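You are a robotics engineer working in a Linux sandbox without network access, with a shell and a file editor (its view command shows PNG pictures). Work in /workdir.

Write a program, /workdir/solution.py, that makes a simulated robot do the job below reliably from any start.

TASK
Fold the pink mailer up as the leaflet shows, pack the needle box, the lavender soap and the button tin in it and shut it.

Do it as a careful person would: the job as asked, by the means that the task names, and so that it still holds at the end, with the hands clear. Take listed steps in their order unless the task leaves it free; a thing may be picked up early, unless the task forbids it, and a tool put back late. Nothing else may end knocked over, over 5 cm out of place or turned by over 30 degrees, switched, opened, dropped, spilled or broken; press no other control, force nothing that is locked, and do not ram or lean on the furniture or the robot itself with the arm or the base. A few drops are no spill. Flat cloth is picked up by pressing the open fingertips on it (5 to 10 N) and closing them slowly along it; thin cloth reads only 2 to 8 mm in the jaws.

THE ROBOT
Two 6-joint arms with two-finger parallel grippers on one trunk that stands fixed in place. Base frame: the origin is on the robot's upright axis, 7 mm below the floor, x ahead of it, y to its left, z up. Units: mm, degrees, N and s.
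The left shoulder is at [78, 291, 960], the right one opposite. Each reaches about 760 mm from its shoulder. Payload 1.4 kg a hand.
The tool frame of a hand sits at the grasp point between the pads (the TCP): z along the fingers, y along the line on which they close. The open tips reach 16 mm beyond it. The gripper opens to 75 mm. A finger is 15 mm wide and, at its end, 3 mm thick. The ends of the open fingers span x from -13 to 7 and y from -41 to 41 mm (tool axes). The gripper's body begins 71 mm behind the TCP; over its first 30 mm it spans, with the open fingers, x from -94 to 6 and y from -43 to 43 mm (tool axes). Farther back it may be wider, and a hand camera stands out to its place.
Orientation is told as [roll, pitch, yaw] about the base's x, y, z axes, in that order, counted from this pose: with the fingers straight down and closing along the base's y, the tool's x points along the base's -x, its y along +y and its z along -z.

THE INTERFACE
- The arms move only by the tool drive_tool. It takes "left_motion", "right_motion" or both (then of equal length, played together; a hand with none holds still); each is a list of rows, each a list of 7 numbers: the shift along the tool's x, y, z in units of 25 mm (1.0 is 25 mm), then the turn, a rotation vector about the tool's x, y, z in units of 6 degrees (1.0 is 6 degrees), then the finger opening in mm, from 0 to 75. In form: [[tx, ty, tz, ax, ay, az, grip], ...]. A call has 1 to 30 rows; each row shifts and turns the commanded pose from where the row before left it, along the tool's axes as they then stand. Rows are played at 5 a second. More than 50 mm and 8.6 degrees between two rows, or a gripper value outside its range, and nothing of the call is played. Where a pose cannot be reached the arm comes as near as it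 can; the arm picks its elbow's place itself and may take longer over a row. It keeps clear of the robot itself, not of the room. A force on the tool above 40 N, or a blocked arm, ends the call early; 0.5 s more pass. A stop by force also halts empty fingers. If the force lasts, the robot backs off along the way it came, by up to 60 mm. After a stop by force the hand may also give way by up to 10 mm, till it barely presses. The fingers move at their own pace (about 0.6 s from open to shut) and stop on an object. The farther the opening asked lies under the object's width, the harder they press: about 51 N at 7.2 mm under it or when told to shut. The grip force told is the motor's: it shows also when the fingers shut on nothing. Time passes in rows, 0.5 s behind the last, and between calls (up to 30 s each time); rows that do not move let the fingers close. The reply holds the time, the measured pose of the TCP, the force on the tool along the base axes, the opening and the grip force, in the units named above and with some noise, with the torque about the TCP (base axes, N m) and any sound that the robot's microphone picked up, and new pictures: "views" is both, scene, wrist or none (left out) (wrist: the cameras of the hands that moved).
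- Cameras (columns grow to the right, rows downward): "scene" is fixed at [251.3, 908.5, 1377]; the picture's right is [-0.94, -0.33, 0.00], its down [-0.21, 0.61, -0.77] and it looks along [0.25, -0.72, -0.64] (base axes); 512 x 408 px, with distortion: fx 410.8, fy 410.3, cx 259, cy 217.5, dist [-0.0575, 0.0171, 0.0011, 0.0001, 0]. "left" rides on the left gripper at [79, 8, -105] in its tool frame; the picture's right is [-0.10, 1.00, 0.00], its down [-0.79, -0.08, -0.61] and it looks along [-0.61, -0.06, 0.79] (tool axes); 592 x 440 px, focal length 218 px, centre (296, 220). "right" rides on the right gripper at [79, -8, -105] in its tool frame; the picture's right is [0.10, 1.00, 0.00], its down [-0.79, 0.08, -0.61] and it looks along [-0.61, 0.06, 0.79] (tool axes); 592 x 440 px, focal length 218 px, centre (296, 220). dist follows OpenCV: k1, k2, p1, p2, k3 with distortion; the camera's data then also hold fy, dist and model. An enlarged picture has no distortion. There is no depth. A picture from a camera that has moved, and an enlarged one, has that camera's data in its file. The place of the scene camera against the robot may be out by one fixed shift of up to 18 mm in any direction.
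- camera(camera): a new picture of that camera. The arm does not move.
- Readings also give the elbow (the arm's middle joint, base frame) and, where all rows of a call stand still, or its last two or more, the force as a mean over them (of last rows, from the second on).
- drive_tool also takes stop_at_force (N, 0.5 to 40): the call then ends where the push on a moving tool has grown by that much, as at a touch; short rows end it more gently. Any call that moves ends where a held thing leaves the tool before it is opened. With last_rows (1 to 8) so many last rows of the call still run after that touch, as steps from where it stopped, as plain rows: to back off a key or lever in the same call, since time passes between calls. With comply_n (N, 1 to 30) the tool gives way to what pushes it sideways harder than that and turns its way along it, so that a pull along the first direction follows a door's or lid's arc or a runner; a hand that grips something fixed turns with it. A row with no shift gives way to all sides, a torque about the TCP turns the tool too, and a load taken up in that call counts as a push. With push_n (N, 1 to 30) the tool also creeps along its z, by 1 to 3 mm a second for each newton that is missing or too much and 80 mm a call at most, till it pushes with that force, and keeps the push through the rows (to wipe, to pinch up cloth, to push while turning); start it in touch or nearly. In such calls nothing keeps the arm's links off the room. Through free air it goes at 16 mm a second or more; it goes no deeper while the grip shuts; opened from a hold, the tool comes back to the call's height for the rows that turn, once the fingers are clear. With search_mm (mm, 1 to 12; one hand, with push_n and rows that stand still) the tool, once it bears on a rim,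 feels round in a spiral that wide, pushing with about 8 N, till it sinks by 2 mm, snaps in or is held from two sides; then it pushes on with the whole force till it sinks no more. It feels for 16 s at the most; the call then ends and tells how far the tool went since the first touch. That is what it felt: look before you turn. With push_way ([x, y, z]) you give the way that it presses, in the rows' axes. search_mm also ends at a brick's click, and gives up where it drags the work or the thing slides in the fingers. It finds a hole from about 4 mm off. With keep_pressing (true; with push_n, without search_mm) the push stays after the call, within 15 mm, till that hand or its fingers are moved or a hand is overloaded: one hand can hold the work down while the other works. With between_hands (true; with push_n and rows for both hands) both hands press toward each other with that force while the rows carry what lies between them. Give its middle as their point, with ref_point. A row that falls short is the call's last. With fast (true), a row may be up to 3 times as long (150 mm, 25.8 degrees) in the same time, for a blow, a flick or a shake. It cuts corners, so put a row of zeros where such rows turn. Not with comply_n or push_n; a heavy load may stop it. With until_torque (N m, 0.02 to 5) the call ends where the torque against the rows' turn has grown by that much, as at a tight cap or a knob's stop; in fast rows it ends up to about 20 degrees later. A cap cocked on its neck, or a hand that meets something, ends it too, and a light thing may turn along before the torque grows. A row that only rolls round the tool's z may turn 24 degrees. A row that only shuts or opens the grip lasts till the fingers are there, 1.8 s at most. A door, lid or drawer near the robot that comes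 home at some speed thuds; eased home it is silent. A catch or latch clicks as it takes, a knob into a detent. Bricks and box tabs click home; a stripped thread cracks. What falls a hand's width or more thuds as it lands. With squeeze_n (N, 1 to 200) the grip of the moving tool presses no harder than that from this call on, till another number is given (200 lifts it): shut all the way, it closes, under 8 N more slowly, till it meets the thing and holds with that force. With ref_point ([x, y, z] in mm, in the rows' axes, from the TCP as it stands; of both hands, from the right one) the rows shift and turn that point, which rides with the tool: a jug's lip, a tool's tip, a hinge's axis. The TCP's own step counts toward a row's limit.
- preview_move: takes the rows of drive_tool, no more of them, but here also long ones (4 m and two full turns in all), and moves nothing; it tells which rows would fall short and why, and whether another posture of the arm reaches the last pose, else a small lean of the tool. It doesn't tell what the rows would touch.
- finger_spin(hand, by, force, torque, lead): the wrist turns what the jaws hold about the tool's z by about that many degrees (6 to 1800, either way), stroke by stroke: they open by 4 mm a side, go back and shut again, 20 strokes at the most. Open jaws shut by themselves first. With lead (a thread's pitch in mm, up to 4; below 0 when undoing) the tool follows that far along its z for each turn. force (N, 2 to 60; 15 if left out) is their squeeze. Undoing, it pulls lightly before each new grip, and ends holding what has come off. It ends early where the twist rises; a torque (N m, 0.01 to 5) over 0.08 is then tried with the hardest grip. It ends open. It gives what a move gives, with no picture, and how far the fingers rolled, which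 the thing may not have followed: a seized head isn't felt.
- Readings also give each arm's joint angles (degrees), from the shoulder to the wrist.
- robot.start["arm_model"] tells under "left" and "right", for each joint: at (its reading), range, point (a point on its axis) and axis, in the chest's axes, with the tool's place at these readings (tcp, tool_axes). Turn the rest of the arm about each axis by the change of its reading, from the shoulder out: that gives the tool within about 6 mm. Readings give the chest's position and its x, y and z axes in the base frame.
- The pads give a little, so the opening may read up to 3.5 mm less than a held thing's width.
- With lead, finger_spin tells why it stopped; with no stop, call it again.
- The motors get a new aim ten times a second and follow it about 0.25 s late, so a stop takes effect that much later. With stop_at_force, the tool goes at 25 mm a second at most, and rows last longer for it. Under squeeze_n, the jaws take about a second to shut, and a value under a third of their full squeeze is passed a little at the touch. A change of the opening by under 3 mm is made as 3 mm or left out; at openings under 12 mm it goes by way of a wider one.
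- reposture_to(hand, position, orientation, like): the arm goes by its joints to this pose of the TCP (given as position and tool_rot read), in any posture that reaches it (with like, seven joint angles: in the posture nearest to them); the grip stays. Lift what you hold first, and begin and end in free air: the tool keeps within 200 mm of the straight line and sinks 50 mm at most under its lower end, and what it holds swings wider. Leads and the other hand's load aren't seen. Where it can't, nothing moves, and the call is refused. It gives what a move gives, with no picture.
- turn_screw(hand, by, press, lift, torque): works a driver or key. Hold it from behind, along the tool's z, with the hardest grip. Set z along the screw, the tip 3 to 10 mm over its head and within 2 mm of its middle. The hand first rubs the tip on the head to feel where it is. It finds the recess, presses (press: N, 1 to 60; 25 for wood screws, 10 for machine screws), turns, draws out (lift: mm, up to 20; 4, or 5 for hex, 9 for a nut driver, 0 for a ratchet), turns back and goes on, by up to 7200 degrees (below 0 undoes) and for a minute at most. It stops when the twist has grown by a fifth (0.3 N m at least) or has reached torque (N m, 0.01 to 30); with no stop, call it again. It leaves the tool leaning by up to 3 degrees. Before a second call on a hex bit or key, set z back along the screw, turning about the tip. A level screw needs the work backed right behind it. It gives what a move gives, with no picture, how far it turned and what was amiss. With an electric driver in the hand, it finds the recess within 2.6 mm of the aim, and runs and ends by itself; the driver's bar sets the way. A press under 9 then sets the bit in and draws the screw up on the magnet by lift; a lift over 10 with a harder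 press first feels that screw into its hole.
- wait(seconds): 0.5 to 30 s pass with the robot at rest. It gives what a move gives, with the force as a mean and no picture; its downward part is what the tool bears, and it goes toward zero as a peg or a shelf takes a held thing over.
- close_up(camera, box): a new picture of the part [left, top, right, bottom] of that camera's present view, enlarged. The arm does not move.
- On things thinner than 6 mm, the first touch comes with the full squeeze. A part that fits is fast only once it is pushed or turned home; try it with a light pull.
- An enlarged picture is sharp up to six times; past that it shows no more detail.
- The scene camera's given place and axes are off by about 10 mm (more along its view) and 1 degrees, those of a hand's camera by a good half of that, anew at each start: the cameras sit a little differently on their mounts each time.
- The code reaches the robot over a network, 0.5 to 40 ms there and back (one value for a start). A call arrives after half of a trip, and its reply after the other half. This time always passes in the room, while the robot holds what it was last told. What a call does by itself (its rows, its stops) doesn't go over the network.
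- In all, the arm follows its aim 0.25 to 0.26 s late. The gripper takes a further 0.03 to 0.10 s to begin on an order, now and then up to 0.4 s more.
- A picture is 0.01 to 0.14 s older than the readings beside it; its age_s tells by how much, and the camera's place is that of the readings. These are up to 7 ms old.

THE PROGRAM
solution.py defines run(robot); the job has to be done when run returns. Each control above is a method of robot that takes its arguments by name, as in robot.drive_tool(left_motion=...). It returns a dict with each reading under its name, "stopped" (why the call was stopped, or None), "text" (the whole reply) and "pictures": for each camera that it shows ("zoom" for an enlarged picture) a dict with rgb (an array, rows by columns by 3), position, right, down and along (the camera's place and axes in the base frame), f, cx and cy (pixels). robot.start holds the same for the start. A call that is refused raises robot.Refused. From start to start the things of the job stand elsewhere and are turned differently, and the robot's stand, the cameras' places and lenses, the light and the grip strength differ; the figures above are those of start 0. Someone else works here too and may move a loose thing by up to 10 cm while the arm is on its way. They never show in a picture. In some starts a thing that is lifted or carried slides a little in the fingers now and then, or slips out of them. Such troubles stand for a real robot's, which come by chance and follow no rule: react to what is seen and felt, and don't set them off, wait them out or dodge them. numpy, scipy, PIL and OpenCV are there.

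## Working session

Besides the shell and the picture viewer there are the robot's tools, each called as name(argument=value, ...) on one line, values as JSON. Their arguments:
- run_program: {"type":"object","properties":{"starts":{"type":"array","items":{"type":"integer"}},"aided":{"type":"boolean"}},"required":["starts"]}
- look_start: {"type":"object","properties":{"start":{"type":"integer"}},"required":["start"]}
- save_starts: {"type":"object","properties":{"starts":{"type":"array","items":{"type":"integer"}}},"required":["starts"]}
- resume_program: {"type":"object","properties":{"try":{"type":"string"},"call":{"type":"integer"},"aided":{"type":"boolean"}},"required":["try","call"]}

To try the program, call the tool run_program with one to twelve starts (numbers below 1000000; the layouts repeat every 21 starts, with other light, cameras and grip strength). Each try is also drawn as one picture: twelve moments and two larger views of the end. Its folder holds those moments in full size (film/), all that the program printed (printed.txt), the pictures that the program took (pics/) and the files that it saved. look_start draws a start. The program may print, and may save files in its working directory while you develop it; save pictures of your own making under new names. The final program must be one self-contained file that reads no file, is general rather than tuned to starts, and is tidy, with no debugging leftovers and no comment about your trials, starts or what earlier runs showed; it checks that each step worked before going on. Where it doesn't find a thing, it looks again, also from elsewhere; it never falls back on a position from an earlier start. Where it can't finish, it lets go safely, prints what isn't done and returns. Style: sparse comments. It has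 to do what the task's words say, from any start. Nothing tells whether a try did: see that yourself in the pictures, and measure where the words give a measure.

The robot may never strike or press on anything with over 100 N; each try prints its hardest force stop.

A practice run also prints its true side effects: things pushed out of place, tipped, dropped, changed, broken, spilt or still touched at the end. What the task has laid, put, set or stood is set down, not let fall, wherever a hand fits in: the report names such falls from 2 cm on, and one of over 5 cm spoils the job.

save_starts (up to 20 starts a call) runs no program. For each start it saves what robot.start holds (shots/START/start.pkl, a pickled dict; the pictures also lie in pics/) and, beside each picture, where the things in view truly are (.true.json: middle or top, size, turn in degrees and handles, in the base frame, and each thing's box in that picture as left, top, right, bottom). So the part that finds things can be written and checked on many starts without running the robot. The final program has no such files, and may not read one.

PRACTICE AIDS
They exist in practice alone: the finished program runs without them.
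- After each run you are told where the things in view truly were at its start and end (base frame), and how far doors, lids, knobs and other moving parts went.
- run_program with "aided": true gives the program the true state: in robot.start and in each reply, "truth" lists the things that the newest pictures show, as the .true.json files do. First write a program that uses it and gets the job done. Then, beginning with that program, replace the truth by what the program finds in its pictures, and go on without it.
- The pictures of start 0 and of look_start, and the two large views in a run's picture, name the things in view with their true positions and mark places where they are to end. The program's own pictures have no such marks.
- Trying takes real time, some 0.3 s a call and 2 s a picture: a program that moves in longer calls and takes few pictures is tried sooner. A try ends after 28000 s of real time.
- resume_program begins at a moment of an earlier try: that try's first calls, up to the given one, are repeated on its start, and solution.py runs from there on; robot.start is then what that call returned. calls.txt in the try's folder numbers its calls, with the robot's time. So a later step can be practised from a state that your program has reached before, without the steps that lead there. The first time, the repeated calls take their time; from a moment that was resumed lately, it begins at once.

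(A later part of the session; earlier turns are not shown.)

```bash
cd /workdir && ls && cat build.sh && wc -l src/*.py exp/*.py && cat src/10_base.py src/20_arm.py
```

```text
__pycache__
build.sh
exp
mont.py
pics
runs
shots
solution.py
src
start0
topv.py
v
#!/bin/bash
cd /workdir; cat src/*.py exp/dbg.py > /tmp/l.py
if [ -z "$1" ]; then cat src/*.py > solution.py; else cat /tmp/l.py "$@" > solution.py; fi
python3 -m py_compile solution.py
  119 src/10_base.py
  148 src/20_arm.py
  136 src/30_model.py
  241 src/40_vision.py
   57 src/50_survey.py
   41 exp/an8.py
   46 exp/ctl0.py
   53 exp/dbg.py
   20 exp/e1.py
   21 exp/e2.py
   20 exp/e3.py
   17 exp/e4.py
   12 exp/e5.py
   17 exp/e6.py
   23 exp/e7.py
   28 exp/e8.py
   31 exp/fit0.py
   32 exp/kin0.py
   70 exp/lib0.py
   11 exp/off.py
 1143 total
"""Fold the pink mailer, pack the three things in it and shut it.

Lengths are in mm, angles in degrees, forces in N. The mailer's own axes are u (along its
length), v (from the front wall to the lid) and w (up), counted from the middle of its floor.
"""
import itertools

import cv2
import numpy as np
from scipy import ndimage
from scipy.spatial.transform import Rotation


class Trouble(Exception):
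    """A step did not work."""


def vec(*values):
    return np.array(values, float)


X, Y, Z = np.eye(3)
DOWN = np.diag([-1.0, 1.0, -1.0])


def cos(angle):
    return np.cos(np.radians(angle))


def sin(angle):
    return np.sin(np.radians(angle))


def unit(v):
    return v / max(np.linalg.norm(v), 1e-9)


def heading(angle):
    return vec(cos(angle), sin(angle), 0)


def bearing(v):
    return np.degrees(np.arctan2(v[1], v[0]))


def wrap(angle):
    return (angle + 180) % 360 - 180


def turn(vector):
    """The matrix of a rotation vector."""
    return cv2.Rodrigues(np.radians(np.asarray(vector, float)))[0]


def turn_of(matrix):
    return Rotation.from_matrix(matrix).as_rotvec(degrees=True)


def cross(a, b):
    return vec(a[1] * b[2] - a[2] * b[1], a[2] * b[0] - a[0] * b[2], a[0] * b[1] - a[1] * b[0])


def attitude(fingers, camera_side):
    """Tool axes with the fingers along one way and the camera toward another."""
    z = unit(fingers)
    x = unit(camera_side - z * (camera_side @ z))
    return np.stack([x, cross(z, x), z], 1)


# ---------------------------------------------------------------- kinematics

SHOULDER = {'left': vec(60, 300, 960), 'right': vec(60, -300, 960)}
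UPPER_ARM, FOREARM, WRIST = 264.0, np.hypot(60, 245), 74.0
TIP = vec(-2, 0, 16)
WRIST_TO_TIP = vec(44, 0, 166.5) + TIP
JOINT_LOW = vec(-148, -88, 2, -88, -88, -118)
JOINT_HIGH = vec(148, 118, 175, 88, 88, 118)


def chain(side, q):
    """The fingertips' place, the tool's axes and each joint's (point, axis)."""
    axes = turn(Z * q[0])
    point = SHOULDER[side] + 20 * axes[:, 0]
    joints = [(SHOULDER[side], Z)]
    for angle, link in zip(q[1:4], (UPPER_ARM * Z, vec(-60, 0, 245), WRIST * Z)):
        joints.append((point, axes[:, 1]))
        axes = axes @ turn(Y * angle)
        point = point + axes @ link
    joints.append((point, -axes[:, 0]))
    axes = axes @ turn(-X * q[4]) @ turn(Z * q[5])
    joints.append((point, axes[:, 2]))
    return point + axes @ WRIST_TO_TIP, axes, joints


def solve(side, tip, axes):
    """Joint angles for a pose, and the degrees left to the nearest limit (below 0: out of reach)."""
    wrist = tip - axes @ WRIST_TO_TIP - SHOULDER[side]
    swing = bearing(wrist)
    out, fingers = heading(swing), axes[:, 2]
    pitch = np.arctan2(fingers @ out, fingers[2]) % (2 * np.pi)
    r, h = wrist @ out - 20 - WRIST * np.sin(pitch), wrist[2] - WRIST * np.cos(pitch)
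    stretch = (r * r + h * h - UPPER_ARM ** 2 - FOREARM ** 2) / (2 * UPPER_ARM * FOREARM)
    bend = np.arccos(min(max(stretch, -1), 1))
    lift = np.arctan2(r, h) - np.arctan2(FOREARM * np.sin(bend), UPPER_ARM + FOREARM * np.cos(bend))
    elbow = bend + np.arctan2(60, 245)
    x0 = out * np.cos(pitch) - Z * np.sin(pitch)
    roll = np.arctan2(axes[:, 0] @ cross(fingers, x0), axes[:, 0] @ x0)
    sway = np.arcsin(min(max(fingers @ heading(swing + 90), -1), 1))
    q = np.degrees([np.radians(swing), lift, elbow, pitch - lift - elbow, sway, roll])
    slack = np.degrees(bend) - 12 - 100 * max(stretch - 1, 0)
    return q, min((q - JOINT_LOW).min(), (JOINT_HIGH - q).min(), slack)


def lever_arms(side, q):
    """Each joint's torque (N m) per newton at the fingertips."""
    tip, _, joints = chain(side, q)
    return np.array([cross(axis, tip - point) for point, axis in joints]) / 1000


# ---------------------------------------------------------------- arms

STIFFNESS = vec(80, 80, 80, 10, 10, 10)
TYPICAL_LAG = vec(0.35, 1.3, 0.8, 0.55, 0.75, 0.6)
TIP_MARKS = np.array([[3.0, -38.7, 14.5], [3.0, 38.7, 14.5]])


class Arm:
    """One arm. Its poses are true poses of the fingertips: joint offsets and friction are made up for."""

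    def __init__(self, side, reply):
        self.side = side
        self.offsets = np.zeros(6)
        self.mount = np.zeros(6)
        self.lag, self.sag = TYPICAL_LAG.copy(), np.zeros(6)
        self.read(reply)
        self.grip = self.width
        self.restart()

    def read(self, reply):
        axes = Rotation.from_euler('xyz', reply[self.side + '_tool_rot'], degrees=True).as_matrix() @ DOWN
        self.reading = np.array(reply[self.side + '_position'], float) + axes @ TIP, axes
        self.q = solve(self.side, *self.reading)[0]
        self.felt = np.array(reply[self.side + '_contact_force'], float)
        self.width = float(reply[self.side + '_width'])

    def restart(self):
        self.command = self.reading
        self.aim = self.pose
        self.push, self.way, self.trim = np.zeros(3), np.zeros(6), np.zeros(6)

    @property
    def pose(self):
        return chain(self.side, self.q + self.offsets)[:2]

    @property
    def tip(self):
        return self.pose[0]

    def joints_for(self, tip, axes):
        q, slack = solve(self.side, tip, axes)
        q = q - self.offsets
        return q, min(slack + 2, (q - JOINT_LOW).min(), (JOINT_HIGH - q).min())

    def slack(self, tip, axes):
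        return self.joints_for(tip, axes)[1]

    def plan(self, path):
        """One state for each row along waypoints that may name at, axes, push, grip, step and rows."""
        (tip, axes), push, grip, way, trim = self.aim, self.push, self.grip, self.way, self.trim
        last, command, states = self.joints_for(tip, axes)[0], self.command, []
        for point in path:
            shift, swing = point.get('at', tip) - tip, turn_of(axes.T @ point.get('axes', axes))
            more, grip = point.get('push', push) - push, point.get('grip', grip)
            count = int(np.ceil(max(point.get('rows', 1), np.linalg.norm(shift) / point.get('step', 25),
                                    np.linalg.norm(swing) / 6)))
            for _ in range(count):
                tip, axes, push = tip + shift / count, axes @ turn(swing / count), push + more / count
                q, slack = self.joints_for(tip, axes)
                way = np.clip(way + (q - last) / 0.12, -1, 1)
                trim, last = trim * np.exp(-abs(q - last) / 2), q
                give = np.degrees(lever_arms(self.side, q) @ push / STIFFNESS)
                target = q + self.lag * way + self.sag + trim + give
                if slack < 0:
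                    raise Trouble(f'the {self.side} hand does not reach {tip.round()}')
                target = np.clip(target, np.maximum(JOINT_LOW + 0.7, [-180, -180, 20, -180, -180, -180]),
                                 JOINT_HIGH - 0.7)
                for row, command in rows_between(command, chain(self.side, target)[:2]):
                    states.append(dict(row=row + [float(grip)], command=command, aim=(tip, axes),
                                       push=push, grip=grip, way=way, trim=trim))
        return states

    def adopt(self, state):
        for name in ('command', 'aim', 'push', 'grip', 'way', 'trim'):
            setattr(self, name, state[name])

    def nudge(self):
        """Lean on the joints that stuck short of the aim."""
        error = self.joints_for(*self.aim)[0] - self.q
        off = abs(error) > vec(0.08, 0.08, 0.1, 0.15, 0.2, 0.5)
        leaning = np.sign(error) * self.way > 0.9
        self.trim = np.where(off, np.where(leaning, np.clip(self.trim + 0.7 * error, -1, 1), 0), self.trim)
        self.way = np.where(off, np.sign(error), self.way)


def rows_between(start, end):
    tcp, axes = start[0] - start[1] @ TIP, start[1]
    shift, swing = end[0] - end[1] @ TIP - tcp, turn_of(axes.T @ end[1])
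    count = int(max(np.linalg.norm(shift) / 49, np.linalg.norm(swing) / 8.4)) + 1
    for _ in range(count):
        row = [*(axes.T @ shift / count / 25).tolist(), *(swing / count / 6).tolist()]
        tcp, axes = tcp + shift / count, axes @ turn(swing / count)
        yield row, (tcp + axes @ TIP, axes)


class Rig:
    """The robot: both arms and the cameras."""

    def __init__(self, robot):
        self.robot = robot
        self.left, self.right = self.arms = Arm('left', robot.start), Arm('right', robot.start)
        self.scene_mount = np.zeros(6)
        self.reply = robot.start

    def other(self, arm):
        return self.right if arm is self.left else self.left

    def take(self, reply):
        self.reply = reply
        for arm in self.arms:
            arm.read(reply)

    def move(self, arm, *path, **options):
        self.move_together({arm: path}, **options)

    def move_together(self, paths, **options):
        plans = {arm: arm.plan(path) for arm, path in paths.items()}
        length = max(len(plan) for plan in plans.values())
        for plan in plans.values():
            plan += [dict(plan[-1], row=[0.0] * 6 + plan[-1]['row'][6:])] * (length - len(plan))
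        for first in range(0, length, 30):
            motion = {arm.side + '_motion': [state['row'] for state in plan[first:first + 30]]
                      for arm, plan in plans.items()}
            self.take(self.robot.drive_tool(**motion, **options))
            for arm, plan in plans.items():
                arm.adopt(plan[first:first + 30][-1])
            if self.reply['stopped']:
                for arm in plans:
                    arm.restart()
                raise Trouble(self.reply['stopped'])

    def settle(self, arm, within=1.2, tries=3):
        for _ in range(tries):
            if np.linalg.norm(arm.tip - arm.aim[0]) < within:
                return
            arm.nudge()
            self.move(arm, {})

    def view(self, arm=None, box=None):
        """A new picture from a hand's camera, or else from the scene camera."""
        name = arm.side if arm else 'scene'
        if box is None:
            picture = self.robot.camera(camera=name)['pictures'][name]
        else:
            picture = self.robot.close_up(camera=name, box=[int(edge) for edge in box])['pictures']['zoom']
        return View(picture, self, arm)
```

```bash
cd /workdir && cat src/30_model.py src/40_vision.py
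```

```text
# ---------------------------------------------------------------- the mailer's shape

CARD = 2.8
HALF_LENGTH, HALF_DEPTH, HEIGHT = 98.4, 56.5, 73.0


def both_halves(half):
    return half + [(-u, v) for u, v in reversed(half)]


def cut_blank():
    """The panels of the flat blank, parents first: name -> (parent, point on the crease, its axis, outline)."""
    ear = [(95, 60), (144.5, 60), (148.4, 64), (148.4, 111.7), (123.3, 125.8), (95, 127.5)]
    wing = [(87, 132.7), (98.8, 134.3), (109, 138), (118, 143.2), (130.5, 153.3), (142, 165.4),
            (152.3, 179.5), (152.3, 210.7), (87, 234)]
    panels = {
        'floor': (None, (0, 0), X, both_halves([(98.4, -56.5), (98.4, 56.5)])),
        'front': ('floor', (0, -56.5), -X, both_halves([(4, -119), (9.7, -124), (11.3, -129.3),
                                                        (95, -129.3), (95, -56.5)])),
        'back': ('floor', (0, 56.5), X, both_halves([(95, 56.5), (95, 129.8)])),
        'lid': ('back', (0, 129.8), X, both_halves([(87, 129.8), (87, 239.4)])),
        'tuck': ('lid', (0, 239.4), X, both_halves([(83.3, 239.4), (83.3, 285), (82, 293), (76.5, 301.3),
                                                    (69.5, 305.9), (61, 307.5)])),
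    }
    for s in (-1, 1):
        for name, parent, crease, outline in (
                ('front ear', 'front', 95, [(u, -v) for u, v in reversed(ear)]),
                ('back ear', 'back', 95, ear),
                ('wing', 'lid', 87, wing),
                ('outer', 'floor', 98.4, [(98.4, -58), (171.4, -58), (171.4, 58), (98.4, 58)]),
                ('top', ('outer', s), 171.4, [(171.4, -54), (178.2, -54), (178.2, 54), (171.4, 54)]),
                ('inner', ('top', s), 178.2, [(178.2, -53.7), (251, -50.8), (251, -41), (254.3, -39),
                                              (254.3, -21), (251, -19), (251, 19), (254.3, 21),
                                              (254.3, 39), (251, 41), (251, 50.8), (178.2, 53.7)])):
            panels[name, s] = (parent, (s * crease, 0), -s * Y, [(s * u, v) for u, v in outline[::s]])
    return {name: (parent, vec(*pivot, 0), axis, np.array(outline, float))
            for name, (parent, pivot, axis, outline) in panels.items()}


PANELS = cut_blank()
NAMES = list(PANELS)
CREASES = NAMES[1:]


def edge_samples(spacing=5.0):
    """Points along the panels' outlines: panel number, place and outward way in the flat blank."""
    samples = []
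    for number, (_, _, _, outline) in enumerate(PANELS.values()):
        for a, b in zip(outline, np.roll(outline, -1, 0)):
            count = int(np.linalg.norm(b - a) / spacing)
            along = unit(b - a)
            samples += [(number, *(a + (b - a) * (i + 0.5) / count), 0, along[1], -along[0], 0)
                        for i in range(count)]
    samples = np.array(samples)
    return samples[:, 0].astype(int), samples[:, 1:4], samples[:, 4:]


def panel_chart():
    """The flat blank at 2 px/mm, each panel drawn with its number."""
    chart = np.full((1400, 1400), 255, np.uint8)
    for number, (_, _, _, outline) in enumerate(PANELS.values()):
        cv2.fillPoly(chart, [np.round(outline * 2 + 700).astype(np.int32)], number)
    return chart


EDGE_PANEL, EDGE_POINT, EDGE_OUTWARD = edge_samples()
CHART = panel_chart()


class Mailer:
    """Where the mailer is and how far each crease is folded."""

    def __init__(self, state):
        self.state = np.array(state, float)  # x, y, z, tilt about u, tilt about v, yaw, the creases

    @property
    def centre(self):
        return self.state[:3].copy()

    @property
    def yaw(self):
        return self.state[5]

    @property
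    def axes(self):
        return turn(Z * self.yaw)

    def __getitem__(self, crease):
        return self.state[6 + CREASES.index(crease)]

    def __setitem__(self, crease, angle):
        self.state[6 + CREASES.index(crease)] = angle

    def folded(self, angles):
        copy = Mailer(self.state)
        for crease, angle in angles.items():
            copy[crease] = angle
        return copy

    def at(self, u, v, w):
        return self.centre + self.axes @ vec(u, v, w)

    def way(self, u, v, w=0):
        return self.axes @ vec(u, v, w)

    def local(self, point):
        return (point - self.centre) @ self.axes

    def placements(self):
        """For each panel, the turn and the shift that take it from the flat blank to its place."""
        turns, shifts = [self.axes @ turn([*self.state[3:5], 0])], [self.centre]
        for name, angle in zip(CREASES, self.state[6:]):
            parent, pivot, axis, _ = PANELS[name]
            i, fold = NAMES.index(parent), turn(axis * angle)
            turns.append(turns[i] @ fold)
            shifts.append(shifts[i] + turns[i] @ (pivot - fold @ pivot))
        return np.array(turns), np.array(shifts)

    def on(self, panel, u, v, w=0):
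        """Where a point of the flat blank is now, and its panel's axes."""
        turns, shifts = self.placements()
        i = NAMES.index(panel)
        return shifts[i] + turns[i] @ vec(u, v, w), turns[i]

    def cast(self, eye, rays):
        """How far along each ray each panel is met (inf where it is missed)."""
        reach = np.full((len(NAMES), len(rays)), np.inf)
        for number, (axes, shift) in enumerate(zip(*self.placements())):
            start, way = (eye - shift) @ axes, rays @ axes
            far = -start[2] / np.where(abs(way[:, 2]) < 1e-9, 1e-9, way[:, 2])
            spot = np.clip((start[:2] + way[:, :2] * far[:, None]) * 2 + 700.5, 0, 1399).astype(int)
            met = (far > 0) & (CHART[spot[:, 1], spot[:, 0]] == number)
            reach[number, met] = far[met]
        return reach


# ---------------------------------------------------------------- seeing

class View:
    """A picture with its camera."""

    def __init__(self, picture, rig, arm=None):
        self.arm, self.rig = arm, rig
        self.rgb = np.asarray(picture['rgb'])
        self.size = vec(self.rgb.shape[1], self.rgb.shape[0])
        self.f = vec(picture['f'], picture.get('fy', picture['f']))
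        self.middle = vec(picture['cx'], picture['cy']) - 0.5
        if 'dist' in picture:
            lens = np.array([[self.f[0], 0, self.middle[0]], [0, self.f[1], self.middle[1]], [0, 0, 1]])
            self.rgb = cv2.undistort(self.rgb, lens, np.asarray(picture['dist'], float))
        axes = Rotation.from_matrix(np.array([picture[k] for k in ('right', 'down', 'along')]).T).as_matrix()
        self.told = np.array(picture['position'], float), axes
        self.postures = {each: each.q.copy() for each in rig.arms}
        if arm:
            if not hasattr(arm, 'camera'):
                tip, tool = arm.reading
                arm.camera = (self.told[0] - tip) @ tool, tool.T @ axes
            tool = axes @ arm.camera[1].T
            self.postures[arm] = solve(arm.side, self.told[0] - tool @ arm.camera[0], tool)[0]
        red, green, blue = np.moveaxis(np.log(cv2.GaussianBlur(self.rgb.astype(np.float32), (0, 0), 0.8) + 4), 2, 0)
        self.tones = np.dstack([red + blue - 2 * green, red - blue, red])  # pinkness, warmth, brightness
        self.place()

    def place(self, slip=np.zeros(6)):
        """Work out the camera's true pose; slip is a further small shift and turn of it."""
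        if self.arm:
            point, axes, _ = chain(self.arm.side, self.postures[self.arm] + self.arm.offsets)
            self.hand = point + slip[:3], turn(slip[3:]) @ axes
            self.eye = self.hand[0] + self.hand[1] @ (self.arm.camera[0] + self.arm.mount[:3])
            self.axes = self.hand[1] @ turn(self.arm.mount[3:]) @ self.arm.camera[1]
        else:
            mount = self.rig.scene_mount + slip * 0.3
            self.eye, self.axes = self.told[0] + mount[:3], turn(mount[3:]) @ self.told[1]

    def project(self, points):
        seen = (points - self.eye) @ self.axes
        return seen[..., :2] / np.maximum(seen[..., 2:], 1e-3) * self.f + self.middle

    def rays(self, pixels):
        flat = (np.asarray(pixels, float) - self.middle) / self.f
        return np.concatenate([flat, np.ones(flat.shape[:-1] + (1,))], -1) @ self.axes.T

    def ground(self, pixels, height):
        rays = self.rays(pixels)
        return self.eye + rays * (height - self.eye[2]) / np.minimum(rays[..., 2:], -1e-3)

    def within(self, pixels, margin=2):
        return ((pixels >= margin) & (pixels <= self.size - 1 - margin)).all(-1)

    def sample(self, pixels):
        """The tones at a two-dimensional array of pixels."""
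        pixels = np.clip(pixels, -9, 2000).astype(np.float32)
        return cv2.remap(self.tones, pixels[..., 0], pixels[..., 1], cv2.INTER_LINEAR,
                         borderMode=cv2.BORDER_REPLICATE)

    def clear(self, pixels):
        """Which pixels lie in the picture and are not covered by the robot's links."""
        rays = self.rays(pixels)
        rays /= np.linalg.norm(rays, axis=-1, keepdims=True)
        free = self.within(pixels)
        for arm, q in self.postures.items():
            if arm is not self.arm:
                joints = chain(arm.side, q + arm.offsets)[2]
                for (a, _), (b, _) in zip(joints[1:4], joints[2:5]):
                    for ball in np.linspace(a, b, 6) - self.eye:
                        ahead = rays @ ball
                        free &= (ahead < 0) | (ball @ ball - ahead ** 2 > 55 ** 2)
        return free


def is_pink(tones):
    return (tones[..., 0] > 0.18) & (tones[..., 0] < 0.75) & (tones[..., 1] < 0.7) & (tones[..., 2] > 4.3)


def is_wood(tones):
    return (tones[..., 0] < 0.03) & (tones[..., 1] > 0.15) & (tones[..., 2] > 4.4)


def fingertips(view):
    """The pixels of the two open fingers' ends."""
    found = []
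    for x, y in view.project(view.hand[0] + (TIP_MARKS - TIP) @ view.hand[1].T).astype(int):
        patch = view.rgb[y - 30:y + 45, x - 36:x + 36].max(2).astype(np.float32)
        patch = cv2.resize(cv2.GaussianBlur(patch, (0, 0), 0.6), None, fx=4, fy=4, interpolation=cv2.INTER_CUBIC)
        dark, light = np.percentile(patch[-60:], 10), np.median(patch[:150])
        labels = ndimage.label(ndimage.binary_opening(patch < (dark + light) / 2, np.ones((7, 7))))[0]
        if light < dark + 50 or not labels[-1].any():
            return None
        rows, columns = np.nonzero(labels == np.bincount(labels[-1][labels[-1] > 0]).argmax())
        end = rows <= rows.min() + 6
        found.append([(columns[end].mean() + 0.5) / 4 - 0.5 + x - 36, rows.min() / 4 - 0.5 + y - 30])
    return np.array(found)


def match_edges(view, mailer, reach):
    """Pair the mailer's outline with pink edges up to reach mm away: panel, flat point, pixel, normal."""
    turns, shifts = mailer.placements()
    turns, shifts = turns[EDGE_PANEL], shifts[EDGE_PANEL]
    points = shifts + np.einsum('nij,nj->ni', turns, EDGE_POINT)
    outward, face = np.einsum('nij,nj->ni', turns, EDGE_OUTWARD), turns[:, :, 2]
    pixels = view.project(points)
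    along = view.project(points + np.cross(face, outward)) - pixels
    normal = along[:, ::-1] * [1, -1] / (np.linalg.norm(along, axis=1, keepdims=True) + 1e-9)
    normal *= np.sign(((view.project(points + outward) - pixels) * normal).sum(1, keepdims=True))
    rim = CARD / 2 * np.sign(((view.project(points + face) - pixels) * normal).sum(1, keepdims=True))
    pixels = view.project(points + face * rim)
    depth = (points - view.eye) @ view.axes[:, 2]
    scale = view.f[0] / np.maximum(depth, 1)
    use = np.nonzero((depth > 30) & view.clear(pixels))[0]
    for gap in (1.0, 4.0):
        beside = pixels[use] + normal[use] * np.maximum(gap * scale[use, None], gap * 0.75)
        use = use[np.isinf(mailer.cast(view.eye, view.rays(beside))).all(0)]
    if not len(use):
        return use, np.zeros((0, 3)), np.zeros((0, 2)), np.zeros((0, 2)), use
    span = np.clip(reach * scale[use], 2.5, 70)
    steps = np.arange(-int(span.max()) - 4, int(span.max()) + 5)
    line = pixels[use, None] + normal[use, None] * steps[:, None]
    tones = view.sample(line)
    level = tones[..., 0] - 0.12
    edge = ((level[:, 3:-4] > 0) & (level[:, 4:-3] <= 0) & is_pink(tones)[:, :-7] & is_wood(tones)[:, 7:]
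            & (tones[:, 7:, 2] > tones[:, :-7, 2] - 0.6) & view.within(line)[:, 7:])
    away = np.where(edge, abs(steps[3:-4] + 0.5), np.inf)
    best, good = away.argmin(1) + 3, away.min(1) <= span
    before, after = level[good, best[good]], level[good, best[good] + 1]
    hit = use[good]
    found = pixels[hit] + normal[hit] * (steps[best[good]] + before / (before - after))[:, None]
    return EDGE_PANEL[hit], EDGE_POINT[hit] + Z * rim[hit], found, normal[hit], EDGE_PANEL[use]


def edge_errors(view, placements, match):
    panel, flat, found, normal, _ = match
    points = placements[1][panel] + np.einsum('nij,nj->ni', placements[0][panel], flat)
    return ((view.project(points) - found) * normal).sum(1)


def improve(errors, values, prior, spread, tolerance):
    """Robust Gauss-Newton steps on pixel errors, held to a prior; returns the values and their spread."""
    free = np.nonzero(spread)[0]
    base = errors(values)
    slope = np.stack([errors(values + 0.02 * np.eye(len(values))[i]) - base for i in free], 1) / 0.02
    hold, step = np.diag(spread[free] ** -2.0), np.zeros(len(free))
    for _ in range(5):
        weight = 0.25 / (tolerance ** 2 + (base + slope @ step) ** 2)
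        normal = slope.T @ (slope * weight[:, None]) + hold
        step = np.linalg.solve(normal, hold @ (prior - values)[free] - slope.T @ (base * weight))
    values, spread = values.copy(), spread.copy()
    values[free] += step
    spread[free] = np.sqrt(np.diag(np.linalg.inv(normal)))
    errors(values)
    return values, spread


def table_grid(height, cell):
    x, y = np.meshgrid(np.arange(0, 1000, cell), np.arange(-750, 850, cell), indexing='ij')
    return np.dstack([x, y, np.full(x.shape, height)]).astype(float)


def find_blank(views, height, cell=8):
    """Search the whole table for the flat blank; returns it and the share of it that was seen."""
    grid = table_grid(height, cell)
    votes = np.zeros(grid.shape[:2], np.float32)
    for view in views:
        pixels = view.project(grid)
        tones = view.sample(pixels)
        votes += view.within(pixels) * (is_pink(tones).astype(np.float32) - is_wood(tones))
    half = 330 // cell
    votes = np.pad(np.clip(votes, -1, 1), half)
    around = np.dstack(np.meshgrid(*[np.arange(-half, half + 1) * cell] * 2, indexing='ij'))
    best = (-np.inf, None)
    for yaw in range(-180, 180, 3):
        spot = np.clip(around @ turn(Z * yaw)[:2, :2] * 2 + 700, 0, 1399).astype(int)
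        shape = CHART[spot[..., 1], spot[..., 0]] < 255
        pattern = 2.0 * shape - ndimage.binary_dilation(shape, iterations=3)
        _, score, _, (j, i) = cv2.minMaxLoc(cv2.matchTemplate(votes, pattern.astype(np.float32), cv2.TM_CCORR))
        if score / abs(pattern).sum() > best[0]:
            best = score / abs(pattern).sum(), Mailer([*grid[i, j], 0, 0, yaw] + [0] * len(CREASES))
    return best[1], best[0]


def calibrate(rig, views, blank):
    """Fit the joints' offsets, the cameras' mounts and the flat blank's place to pictures of the blank."""
    marks = {}
    for arm in rig.arms:
        own = [view for view in views if view.arm is arm]
        seen = [tips for tips in map(fingertips, own) if tips is not None]
        if not seen:
            raise Trouble(f'the {arm.side} camera does not show its fingertips')
        marks[own[0]] = np.median(seen, 0)

    def apply(values):
        blank.state[:6], rig.scene_mount = values[:6], values[6:12]
        for arm, part in zip(rig.arms, values[12:].reshape(2, 2, 6)):
            arm.offsets, arm.mount = part
        for view in views:
            view.place()

    def errors(values):
        apply(values)
        placements = blank.placements()
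        tips = [(view.project(view.hand[0] + (TIP_MARKS - TIP) @ view.hand[1].T) - pixels).ravel()
                for view, pixels in marks.items()]
        return np.concatenate(tips * 150 + [edge_errors(view, placements, match) * min(1, 400 / view.f[0])
                                            for view, match in zip(views, matches)])

    prior = np.r_[blank.state[:6], np.zeros(30)]
    spread = np.r_[30, 30, 12, 0, 0, 5, [12] * 3, [1] * 3, ([0.6] * 3 + [1.2] * 2 + [2] + [4] * 3 + [0.5] * 3) * 2] / 3
    values = prior
    for reach in (0, 40, 40, 25, 25, 15, 10, 6, 6):
        matches = [match_edges(view, blank, reach) for view in views] if reach else []
        values = improve(errors, values, prior, spread, max(reach / 5, 1.5))[0]
    return np.median(abs(errors(values)[1200:])), sum(len(m[0]) for m in matches) / sum(len(m[4]) for m in matches)


def track(views, mailer, spread, reaches=(20, 12, 6, 4)):
    """Fit the mailer's state to some pictures, given how far each value may be off; returns the new spread."""
    size = len(mailer.state)

    def errors(values):
        mailer.state = values[:size].copy()
        placements = mailer.placements()
        for i, slip in enumerate(values[size:].reshape(-1, 6)):
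            if (slip != slips[i]).any():
                slips[i] = slip
                views[i].place(slip)
        return np.concatenate([edge_errors(view, placements, match) for view, match in zip(views, matches)])

    slips = np.zeros((len(views), 6))
    for view in views:
        view.place()
    values = prior = np.r_[mailer.state, slips.ravel()]
    spread = np.r_[spread, ([1.3] * 3 + [0.3] * 3) * len(views)]
    for reach in reaches:
        matches = [match_edges(view, mailer, reach) for view in views]
        values, left = improve(errors, values, prior, spread, max(reach / 5, 0.8))
    return left[:size]
```

```bash
cd /workdir && cat src/50_survey.py exp/dbg.py exp/off.py exp/e6.py exp/e7.py
```

```text
# ---------------------------------------------------------------- getting to know the place

USUAL_TABLE = 742.0
PARKED = {'left': vec(25, 5, 95, 70, 0, 0), 'right': vec(-25, 5, 95, 70, 0, 0)}


def by_joints(arm, q):
    """Waypoints from the arm's aim to a posture, straight in its joints."""
    start = solve(arm.side, *arm.aim)[0]
    count = int(abs((q - start) * [2, 2, 2, 1.2, 1.2, 1]).max() / 5.5) + 2
    return [dict(zip(('at', 'axes'), chain(arm.side, each)[:2]), step=40) for each in np.linspace(start, q, count)[1:]]


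def lookouts(arm, target, count):
    """Postures, as unlike as can be, from which the hand's camera looks down on a target."""
    chance, found = np.random.default_rng(0), []
    swing = bearing(target - SHOULDER[arm.side])
    for q in chance.uniform([swing - 45, -10, 40, 0, -40, -95], [swing + 45, 60, 125, 82, 40, 95], (20000, 6)):
        tip, axes, joints = chain(arm.side, q)
        eye, gaze = tip + axes @ vec(81, 0, -121), axes @ vec(-0.4, 0, 0.92)
        if (gaze[2] < -0.6 and 130 < tip[2] - target[2] < 300 and 230 < min(tip[0], eye[0])
                and max(tip[0], eye[0], joints[4][0][0]) < 540 and eye[2] - target[2] > 200
                and tip[1] * np.sign(SHOULDER[arm.side][1]) > -120
                and np.linalg.norm(eye + gaze * (target[2] - eye[2]) / gaze[2] - target) < 90):
            found.append(q)
            if len(found) == 150:
                break
    chosen = found[:1]
    while len(chosen) < min(count, len(found)):
        gaps = np.linalg.norm((np.array(found)[:, None] - chosen) * [1.5, 1.5, 1, 1, 1, 0.5], axis=2)
        chosen.append(found[gaps.min(1).argmax()])
    return sorted(chosen, key=lambda q: q[5])


def survey(rig):
    """Find the blank, and calibrate both arms and all cameras on it."""
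    pictures = rig.robot.start['pictures']
    views = [View(pictures['scene'], rig)] + [View(pictures[arm.side], rig, arm) for arm in rig.arms]
    blank, seen = find_blank(views, USUAL_TABLE)
    rig.move_together({arm: by_joints(arm, PARKED[arm.side]) for arm in rig.arms})
    views = [rig.view()]
    for arm in rig.arms:
        ways, errors = [], []
        for q in lookouts(arm, blank.at(0, 60, 0), 9):
            rig.move(arm, *by_joints(arm, q), dict(rows=2))
            ways.append(arm.way)
            errors.append(arm.joints_for(*arm.aim)[0] - arm.q)
            views.append(rig.view(arm))
        arm.lag += (np.array(ways) * errors).sum(0) / (len(ways) + 1)
        arm.sag += np.sum(errors, 0) / (len(ways) + 3)
        rig.move(arm, *by_joints(arm, PARKED[arm.side]))
    print(calibrate(rig, views, blank))
    for arm in rig.arms:
        arm.aim = chain(arm.side, PARKED[arm.side] + arm.offsets)[:2]
    return blank, views


import pickle, os, time
np.set_printoptions(precision=1,suppress=True,linewidth=200)
TRUE={'front wall':'front','back wall':'back','lid':'lid','tuck flap':'tuck'}
for _n,_s in(('left',-1),('right',1)):
    for _a,_b in(('front ear','front ear'),('back ear','back ear'),('lid wing','wing'),('outer wall','outer'),('wall top','top'),('inner wall','inner')): TRUE[_n+' '+_a]=(_b,_s)
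def short(n): return n if isinstance(n,str) else ''.join(w[0] for w in n[0].split())+'-+'[n[1]>0]
def fmt(m): return f'{m.state[:3]} y{m.yaw:.1f} '+(f't{m.state[3:5]} ' if abs(m.state[3:5]).max()>.5 else '')+' '.join(f'{short(n)}={m[n]:.0f}' for n in CREASES if abs(m[n])>=1)
class Spy:
    def __init__(s,robot):
        s.robot=robot;s.start=robot.start;s.Refused=robot.Refused;s.n=0;s.T={};s.moved=0;s.note(robot.start)
    def note(s,r):
        for t in r.get('truth') or []: t['n']=s.n;s.T[TRUE.get(t['name'].replace('pink mailer ',''),t['name'])]=t
        for l in r['text'].split('\n'):
            if 'sound' in l or 'heard' in l: print('   ##',s.n,l)
        if r.get('stopped'): print('   ## STOP',s.n,r['stopped'])
    def __getattr__(s,k):
        def f(**kw):
            r=getattr(s.robot,k)(**kw);s.n+=1
            if k=='drive_tool': s.moved=s.n
            s.note(r);return r
        return f
    def true(s):
        m=s.T.get('pink mailer')
        if not m: return ''
        return 'T '+(f"{[int(c) for c in m['centre']]} y{m['yaw']:.0f} "+(f"t{m['tilt']} " if m['tilt'] else '') if m['n']>=s.moved else '')+' '.join(f"{short(n)}={s.T[n]['now']:.0f}" for n in CREASES if n in s.T and s.T[n]['n']>=s.moved and abs(s.T[n]['now'])>=1)
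    def mailer(s):
        m=s.T['pink mailer'];return Mailer([*m['centre'],0,0,m['yaw']]+[s.T[n]['now'] if n in s.T else 0 for n in CREASES])
def overlay(view,m,name=None,reach=6):
    im=np.ascontiguousarray(view.rgb[...,::-1]).copy()
    tu,sh=m.placements();P=sh[EDGE_PANEL]+np.einsum('nij,nj->ni',tu[EDGE_PANEL],EDGE_POINT)
    vis=(m.cast(view.eye,P-view.eye).min(0)>.985)&((P-view.eye)@view.axes[:,2]>10)
    for p in view.project(P[vis]):
        if abs(p).max()<3000: cv2.circle(im,(int(round(p[0])),int(round(p[1]))),1,(255,0,0),-1)
    for p in match_edges(view,m,reach)[2]: im[int(round(p[1]))%im.shape[0],int(round(p[0]))%im.shape[1]]=(0,255,0)
    if name: cv2.imwrite(name,im)
    return im
def save_state(rig,name,**more):
    n=rig.robot.n+getattr(rig,'n0',0)
    pickle.dump(dict(arms=[dict(a.__dict__) for a in rig.arms],scene=rig.scene_mount,n=n,more=more),open(name+'.state','wb'));print('== state',name,'call',n)
def load_state(rig,path):
    d=pickle.load(open(path,'rb'));rig.scene_mount=d['scene'];rig.n0=d['n']
    for a,s in zip(rig.arms,d['arms']): a.__dict__.update(s)
    return d['more']
def save_views(views,name):
    pickle.dump([{**{k:x for k,x in v.__dict__.items() if k not in('rig','tones')},'arm':v.arm and v.arm.side,'postures':{a.side:q for a,q in v.postures.items()}} for v in views],open(name,'wb'))
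def load_views(rig,name):
    out=[]
    for d in pickle.load(open(name,'rb')):
        v=View(dict(rgb=d['rgb'],f=1,cx=0,cy=0,right=X,down=Y,along=Z,position=Z),rig);v.__dict__.update(d)
        v.arm=d['arm'] and getattr(rig,d['arm']);v.postures={getattr(rig,s):q for s,q in d['postures'].items()};v.place();out.append(v)
    return out
def show(rig,arm,m,tag=''):
    print(rig.robot.n,tag,arm.side[0],m.local(arm.tip),'e',(arm.tip-arm.aim[0])@m.axes,'F',arm.felt@m.axes,f'w{arm.width:.1f}' if arm.width>.3 else '',rig.robot.true())
exec(open('/tmp/l.py').read())
import glob
class _R: pass
def offline(run,state='cal'):
    d=glob.glob(f'/workdir/runs/{run:03d}_*')[0]
    r=_R();r.start=pickle.load(open('/workdir/shots/0/start.pkl','rb'));rig=Rig(r)
    return rig,load_state(rig,f'{d}/{state}.state'),d
def grid(ims,cols,name='/workdir/v/a.png',scale=1):
    h=max(i.shape[0] for i in ims);w=max(i.shape[1] for i in ims);o=np.zeros((h*((len(ims)+cols-1)//cols),w*cols,3),np.uint8)
    for k,i in enumerate(ims): o[k//cols*h:k//cols*h+i.shape[0],k%cols*w:k%cols*w+i.shape[1]]=i
    cv2.imwrite(name,cv2.resize(o,None,fx=scale,fy=scale,interpolation=cv2.INTER_AREA))
def run(robot):
    rig=Rig(Spy(robot));m=Mailer(load_state(rig,'/workdir/runs/008_start19/cal.state')['m']);L,Rr=rig.arms
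    u,v=m.way(1,0),m.way(0,1)
    def to(a,P,R,g=0): return [dict(grip=g)]+by_joints(a,solve(a.side,P,R)[0])
    P=m.at(60,0,1.4);o=heading(bearing(P-SHOULDER['right']));RR=attitude(o*sin(30)-Z*cos(30),-o)@turn(Z*90)
    RL=attitude(-Z,-v)
    rig.move_together({Rr:to(Rr,P+30*Z,RR),L:to(L,m.at(-260,0,30),RL)})
    rig.move(Rr,dict(at=P,step=8),dict(push=-14*Z,rows=3));show(rig,Rr,m)
    track([rig.view(L),rig.view()],m,np.r_[5,5,0,0,0,2,np.zeros(16)]);print(fmt(m))
    rig.move(L,dict(at=m.at(-258,0,6),step=8));rig.settle(L);show(rig,L,m)
    rig.move(L,dict(at=m.at(-258,0,-1.4),step=3),dict(push=-1*Z));show(rig,L,m)
    rig.move(L,dict(at=m.at(-253,0,-1.4),step=2),dict(push=3*u-Z,rows=3));show(rig,L,m)
    def arc(a,r): return m.at(-98.4-r*cos(a),0,r*sin(a))
    for a,f in((2,3),(6,3),(15,3),(25,3),(35,3),(45,2),(60,2)):
        rig.move(L,dict(at=arc(a,154),push=f*(u*cos(a)-Z*sin(a)),step=4,axes=attitude(u*sin(a*.7)-Z*cos(a*.7),-v)),views='wrist');show(rig,L,m,a)
    rig.move(L,dict(at=arc(50,180),push=0*Z,step=8),views='both');show(rig,L,m,'rel')
    rig.move(L,dict(rows=30),views='both');show(rig,L,m,'rel')
def run(robot):
    rig=Rig(Spy(robot));m=Mailer(load_state(rig,'/workdir/runs/008_start19/cal.state')['m']);L,Rr=rig.arms
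    u,v=m.way(1,0),m.way(0,1)
    def to(a,P,R,g=0): return [dict(grip=g)]+by_joints(a,solve(a.side,P,R)[0])
    P=m.at(50,42,1.4);RR=attitude(-u*sin(45)-Z*cos(45),v)
    if Rr.slack(P,RR)<0: RR=attitude(-u*sin(45)-Z*cos(45),-v)
    RL=attitude(-Z,u);U=-45
    RL=attitude(-Z+.3*u,-u)
    rig.move_together({Rr:to(Rr,P+30*Z,RR),L:to(L,m.at(U,-138,30),RL)})
    rig.move(Rr,dict(at=P-3*Z,step=8),dict(push=-14*Z,rows=3));show(rig,Rr,m)
    rig.move(L,dict(at=m.at(U,-139,6),step=8));rig.settle(L)
    rig.move(L,dict(at=m.at(U,-139,-1.4),step=3),dict(push=-1*Z));show(rig,L,m)
    rig.move(L,dict(at=m.at(U,-133,-1.4),step=2),dict(push=3*v-Z,rows=3));show(rig,L,m)
    def arc(a,r): return m.at(U,-56.5-r*cos(a),r*sin(a))
    def att(a): return attitude(v*sin(a)-Z*cos(a)+.3*u,-u)
    for a,f in((5,3),(15,3),(30,3),(45,2),(60,2),(80,1)):
        rig.move(L,dict(at=arc(a,75),push=f*(v*cos(a)-Z*sin(a)),step=4,axes=att(a*.5)),views='wrist');show(rig,L,m,a)
    rig.move(L,dict(at=arc(80,100),push=0*Z,step=8),dict(at=arc(30,100)),views='both');show(rig,L,m,'rel')
    rig.move(L,dict(rows=30),views='both');show(rig,L,m,'rel')
    for top in(90,110,130,150,170):
        rig.move(L,dict(at=arc(15,75)),*[dict(at=arc(a,60),step=8,axes=att(40 if a<110 else 25)) for a in range(20,top+1,10)],views='both');show(rig,L,m,top)
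        rig.move(L,*[dict(at=arc(a,62),step=12,axes=att(40 if a<110 else 25)) for a in range(top,19,-10)],dict(at=arc(15,85)),views='both');show(rig,L,m,'rel')
    rig.move(L,dict(rows=60),views='both');show(rig,L,m,'rel')
```

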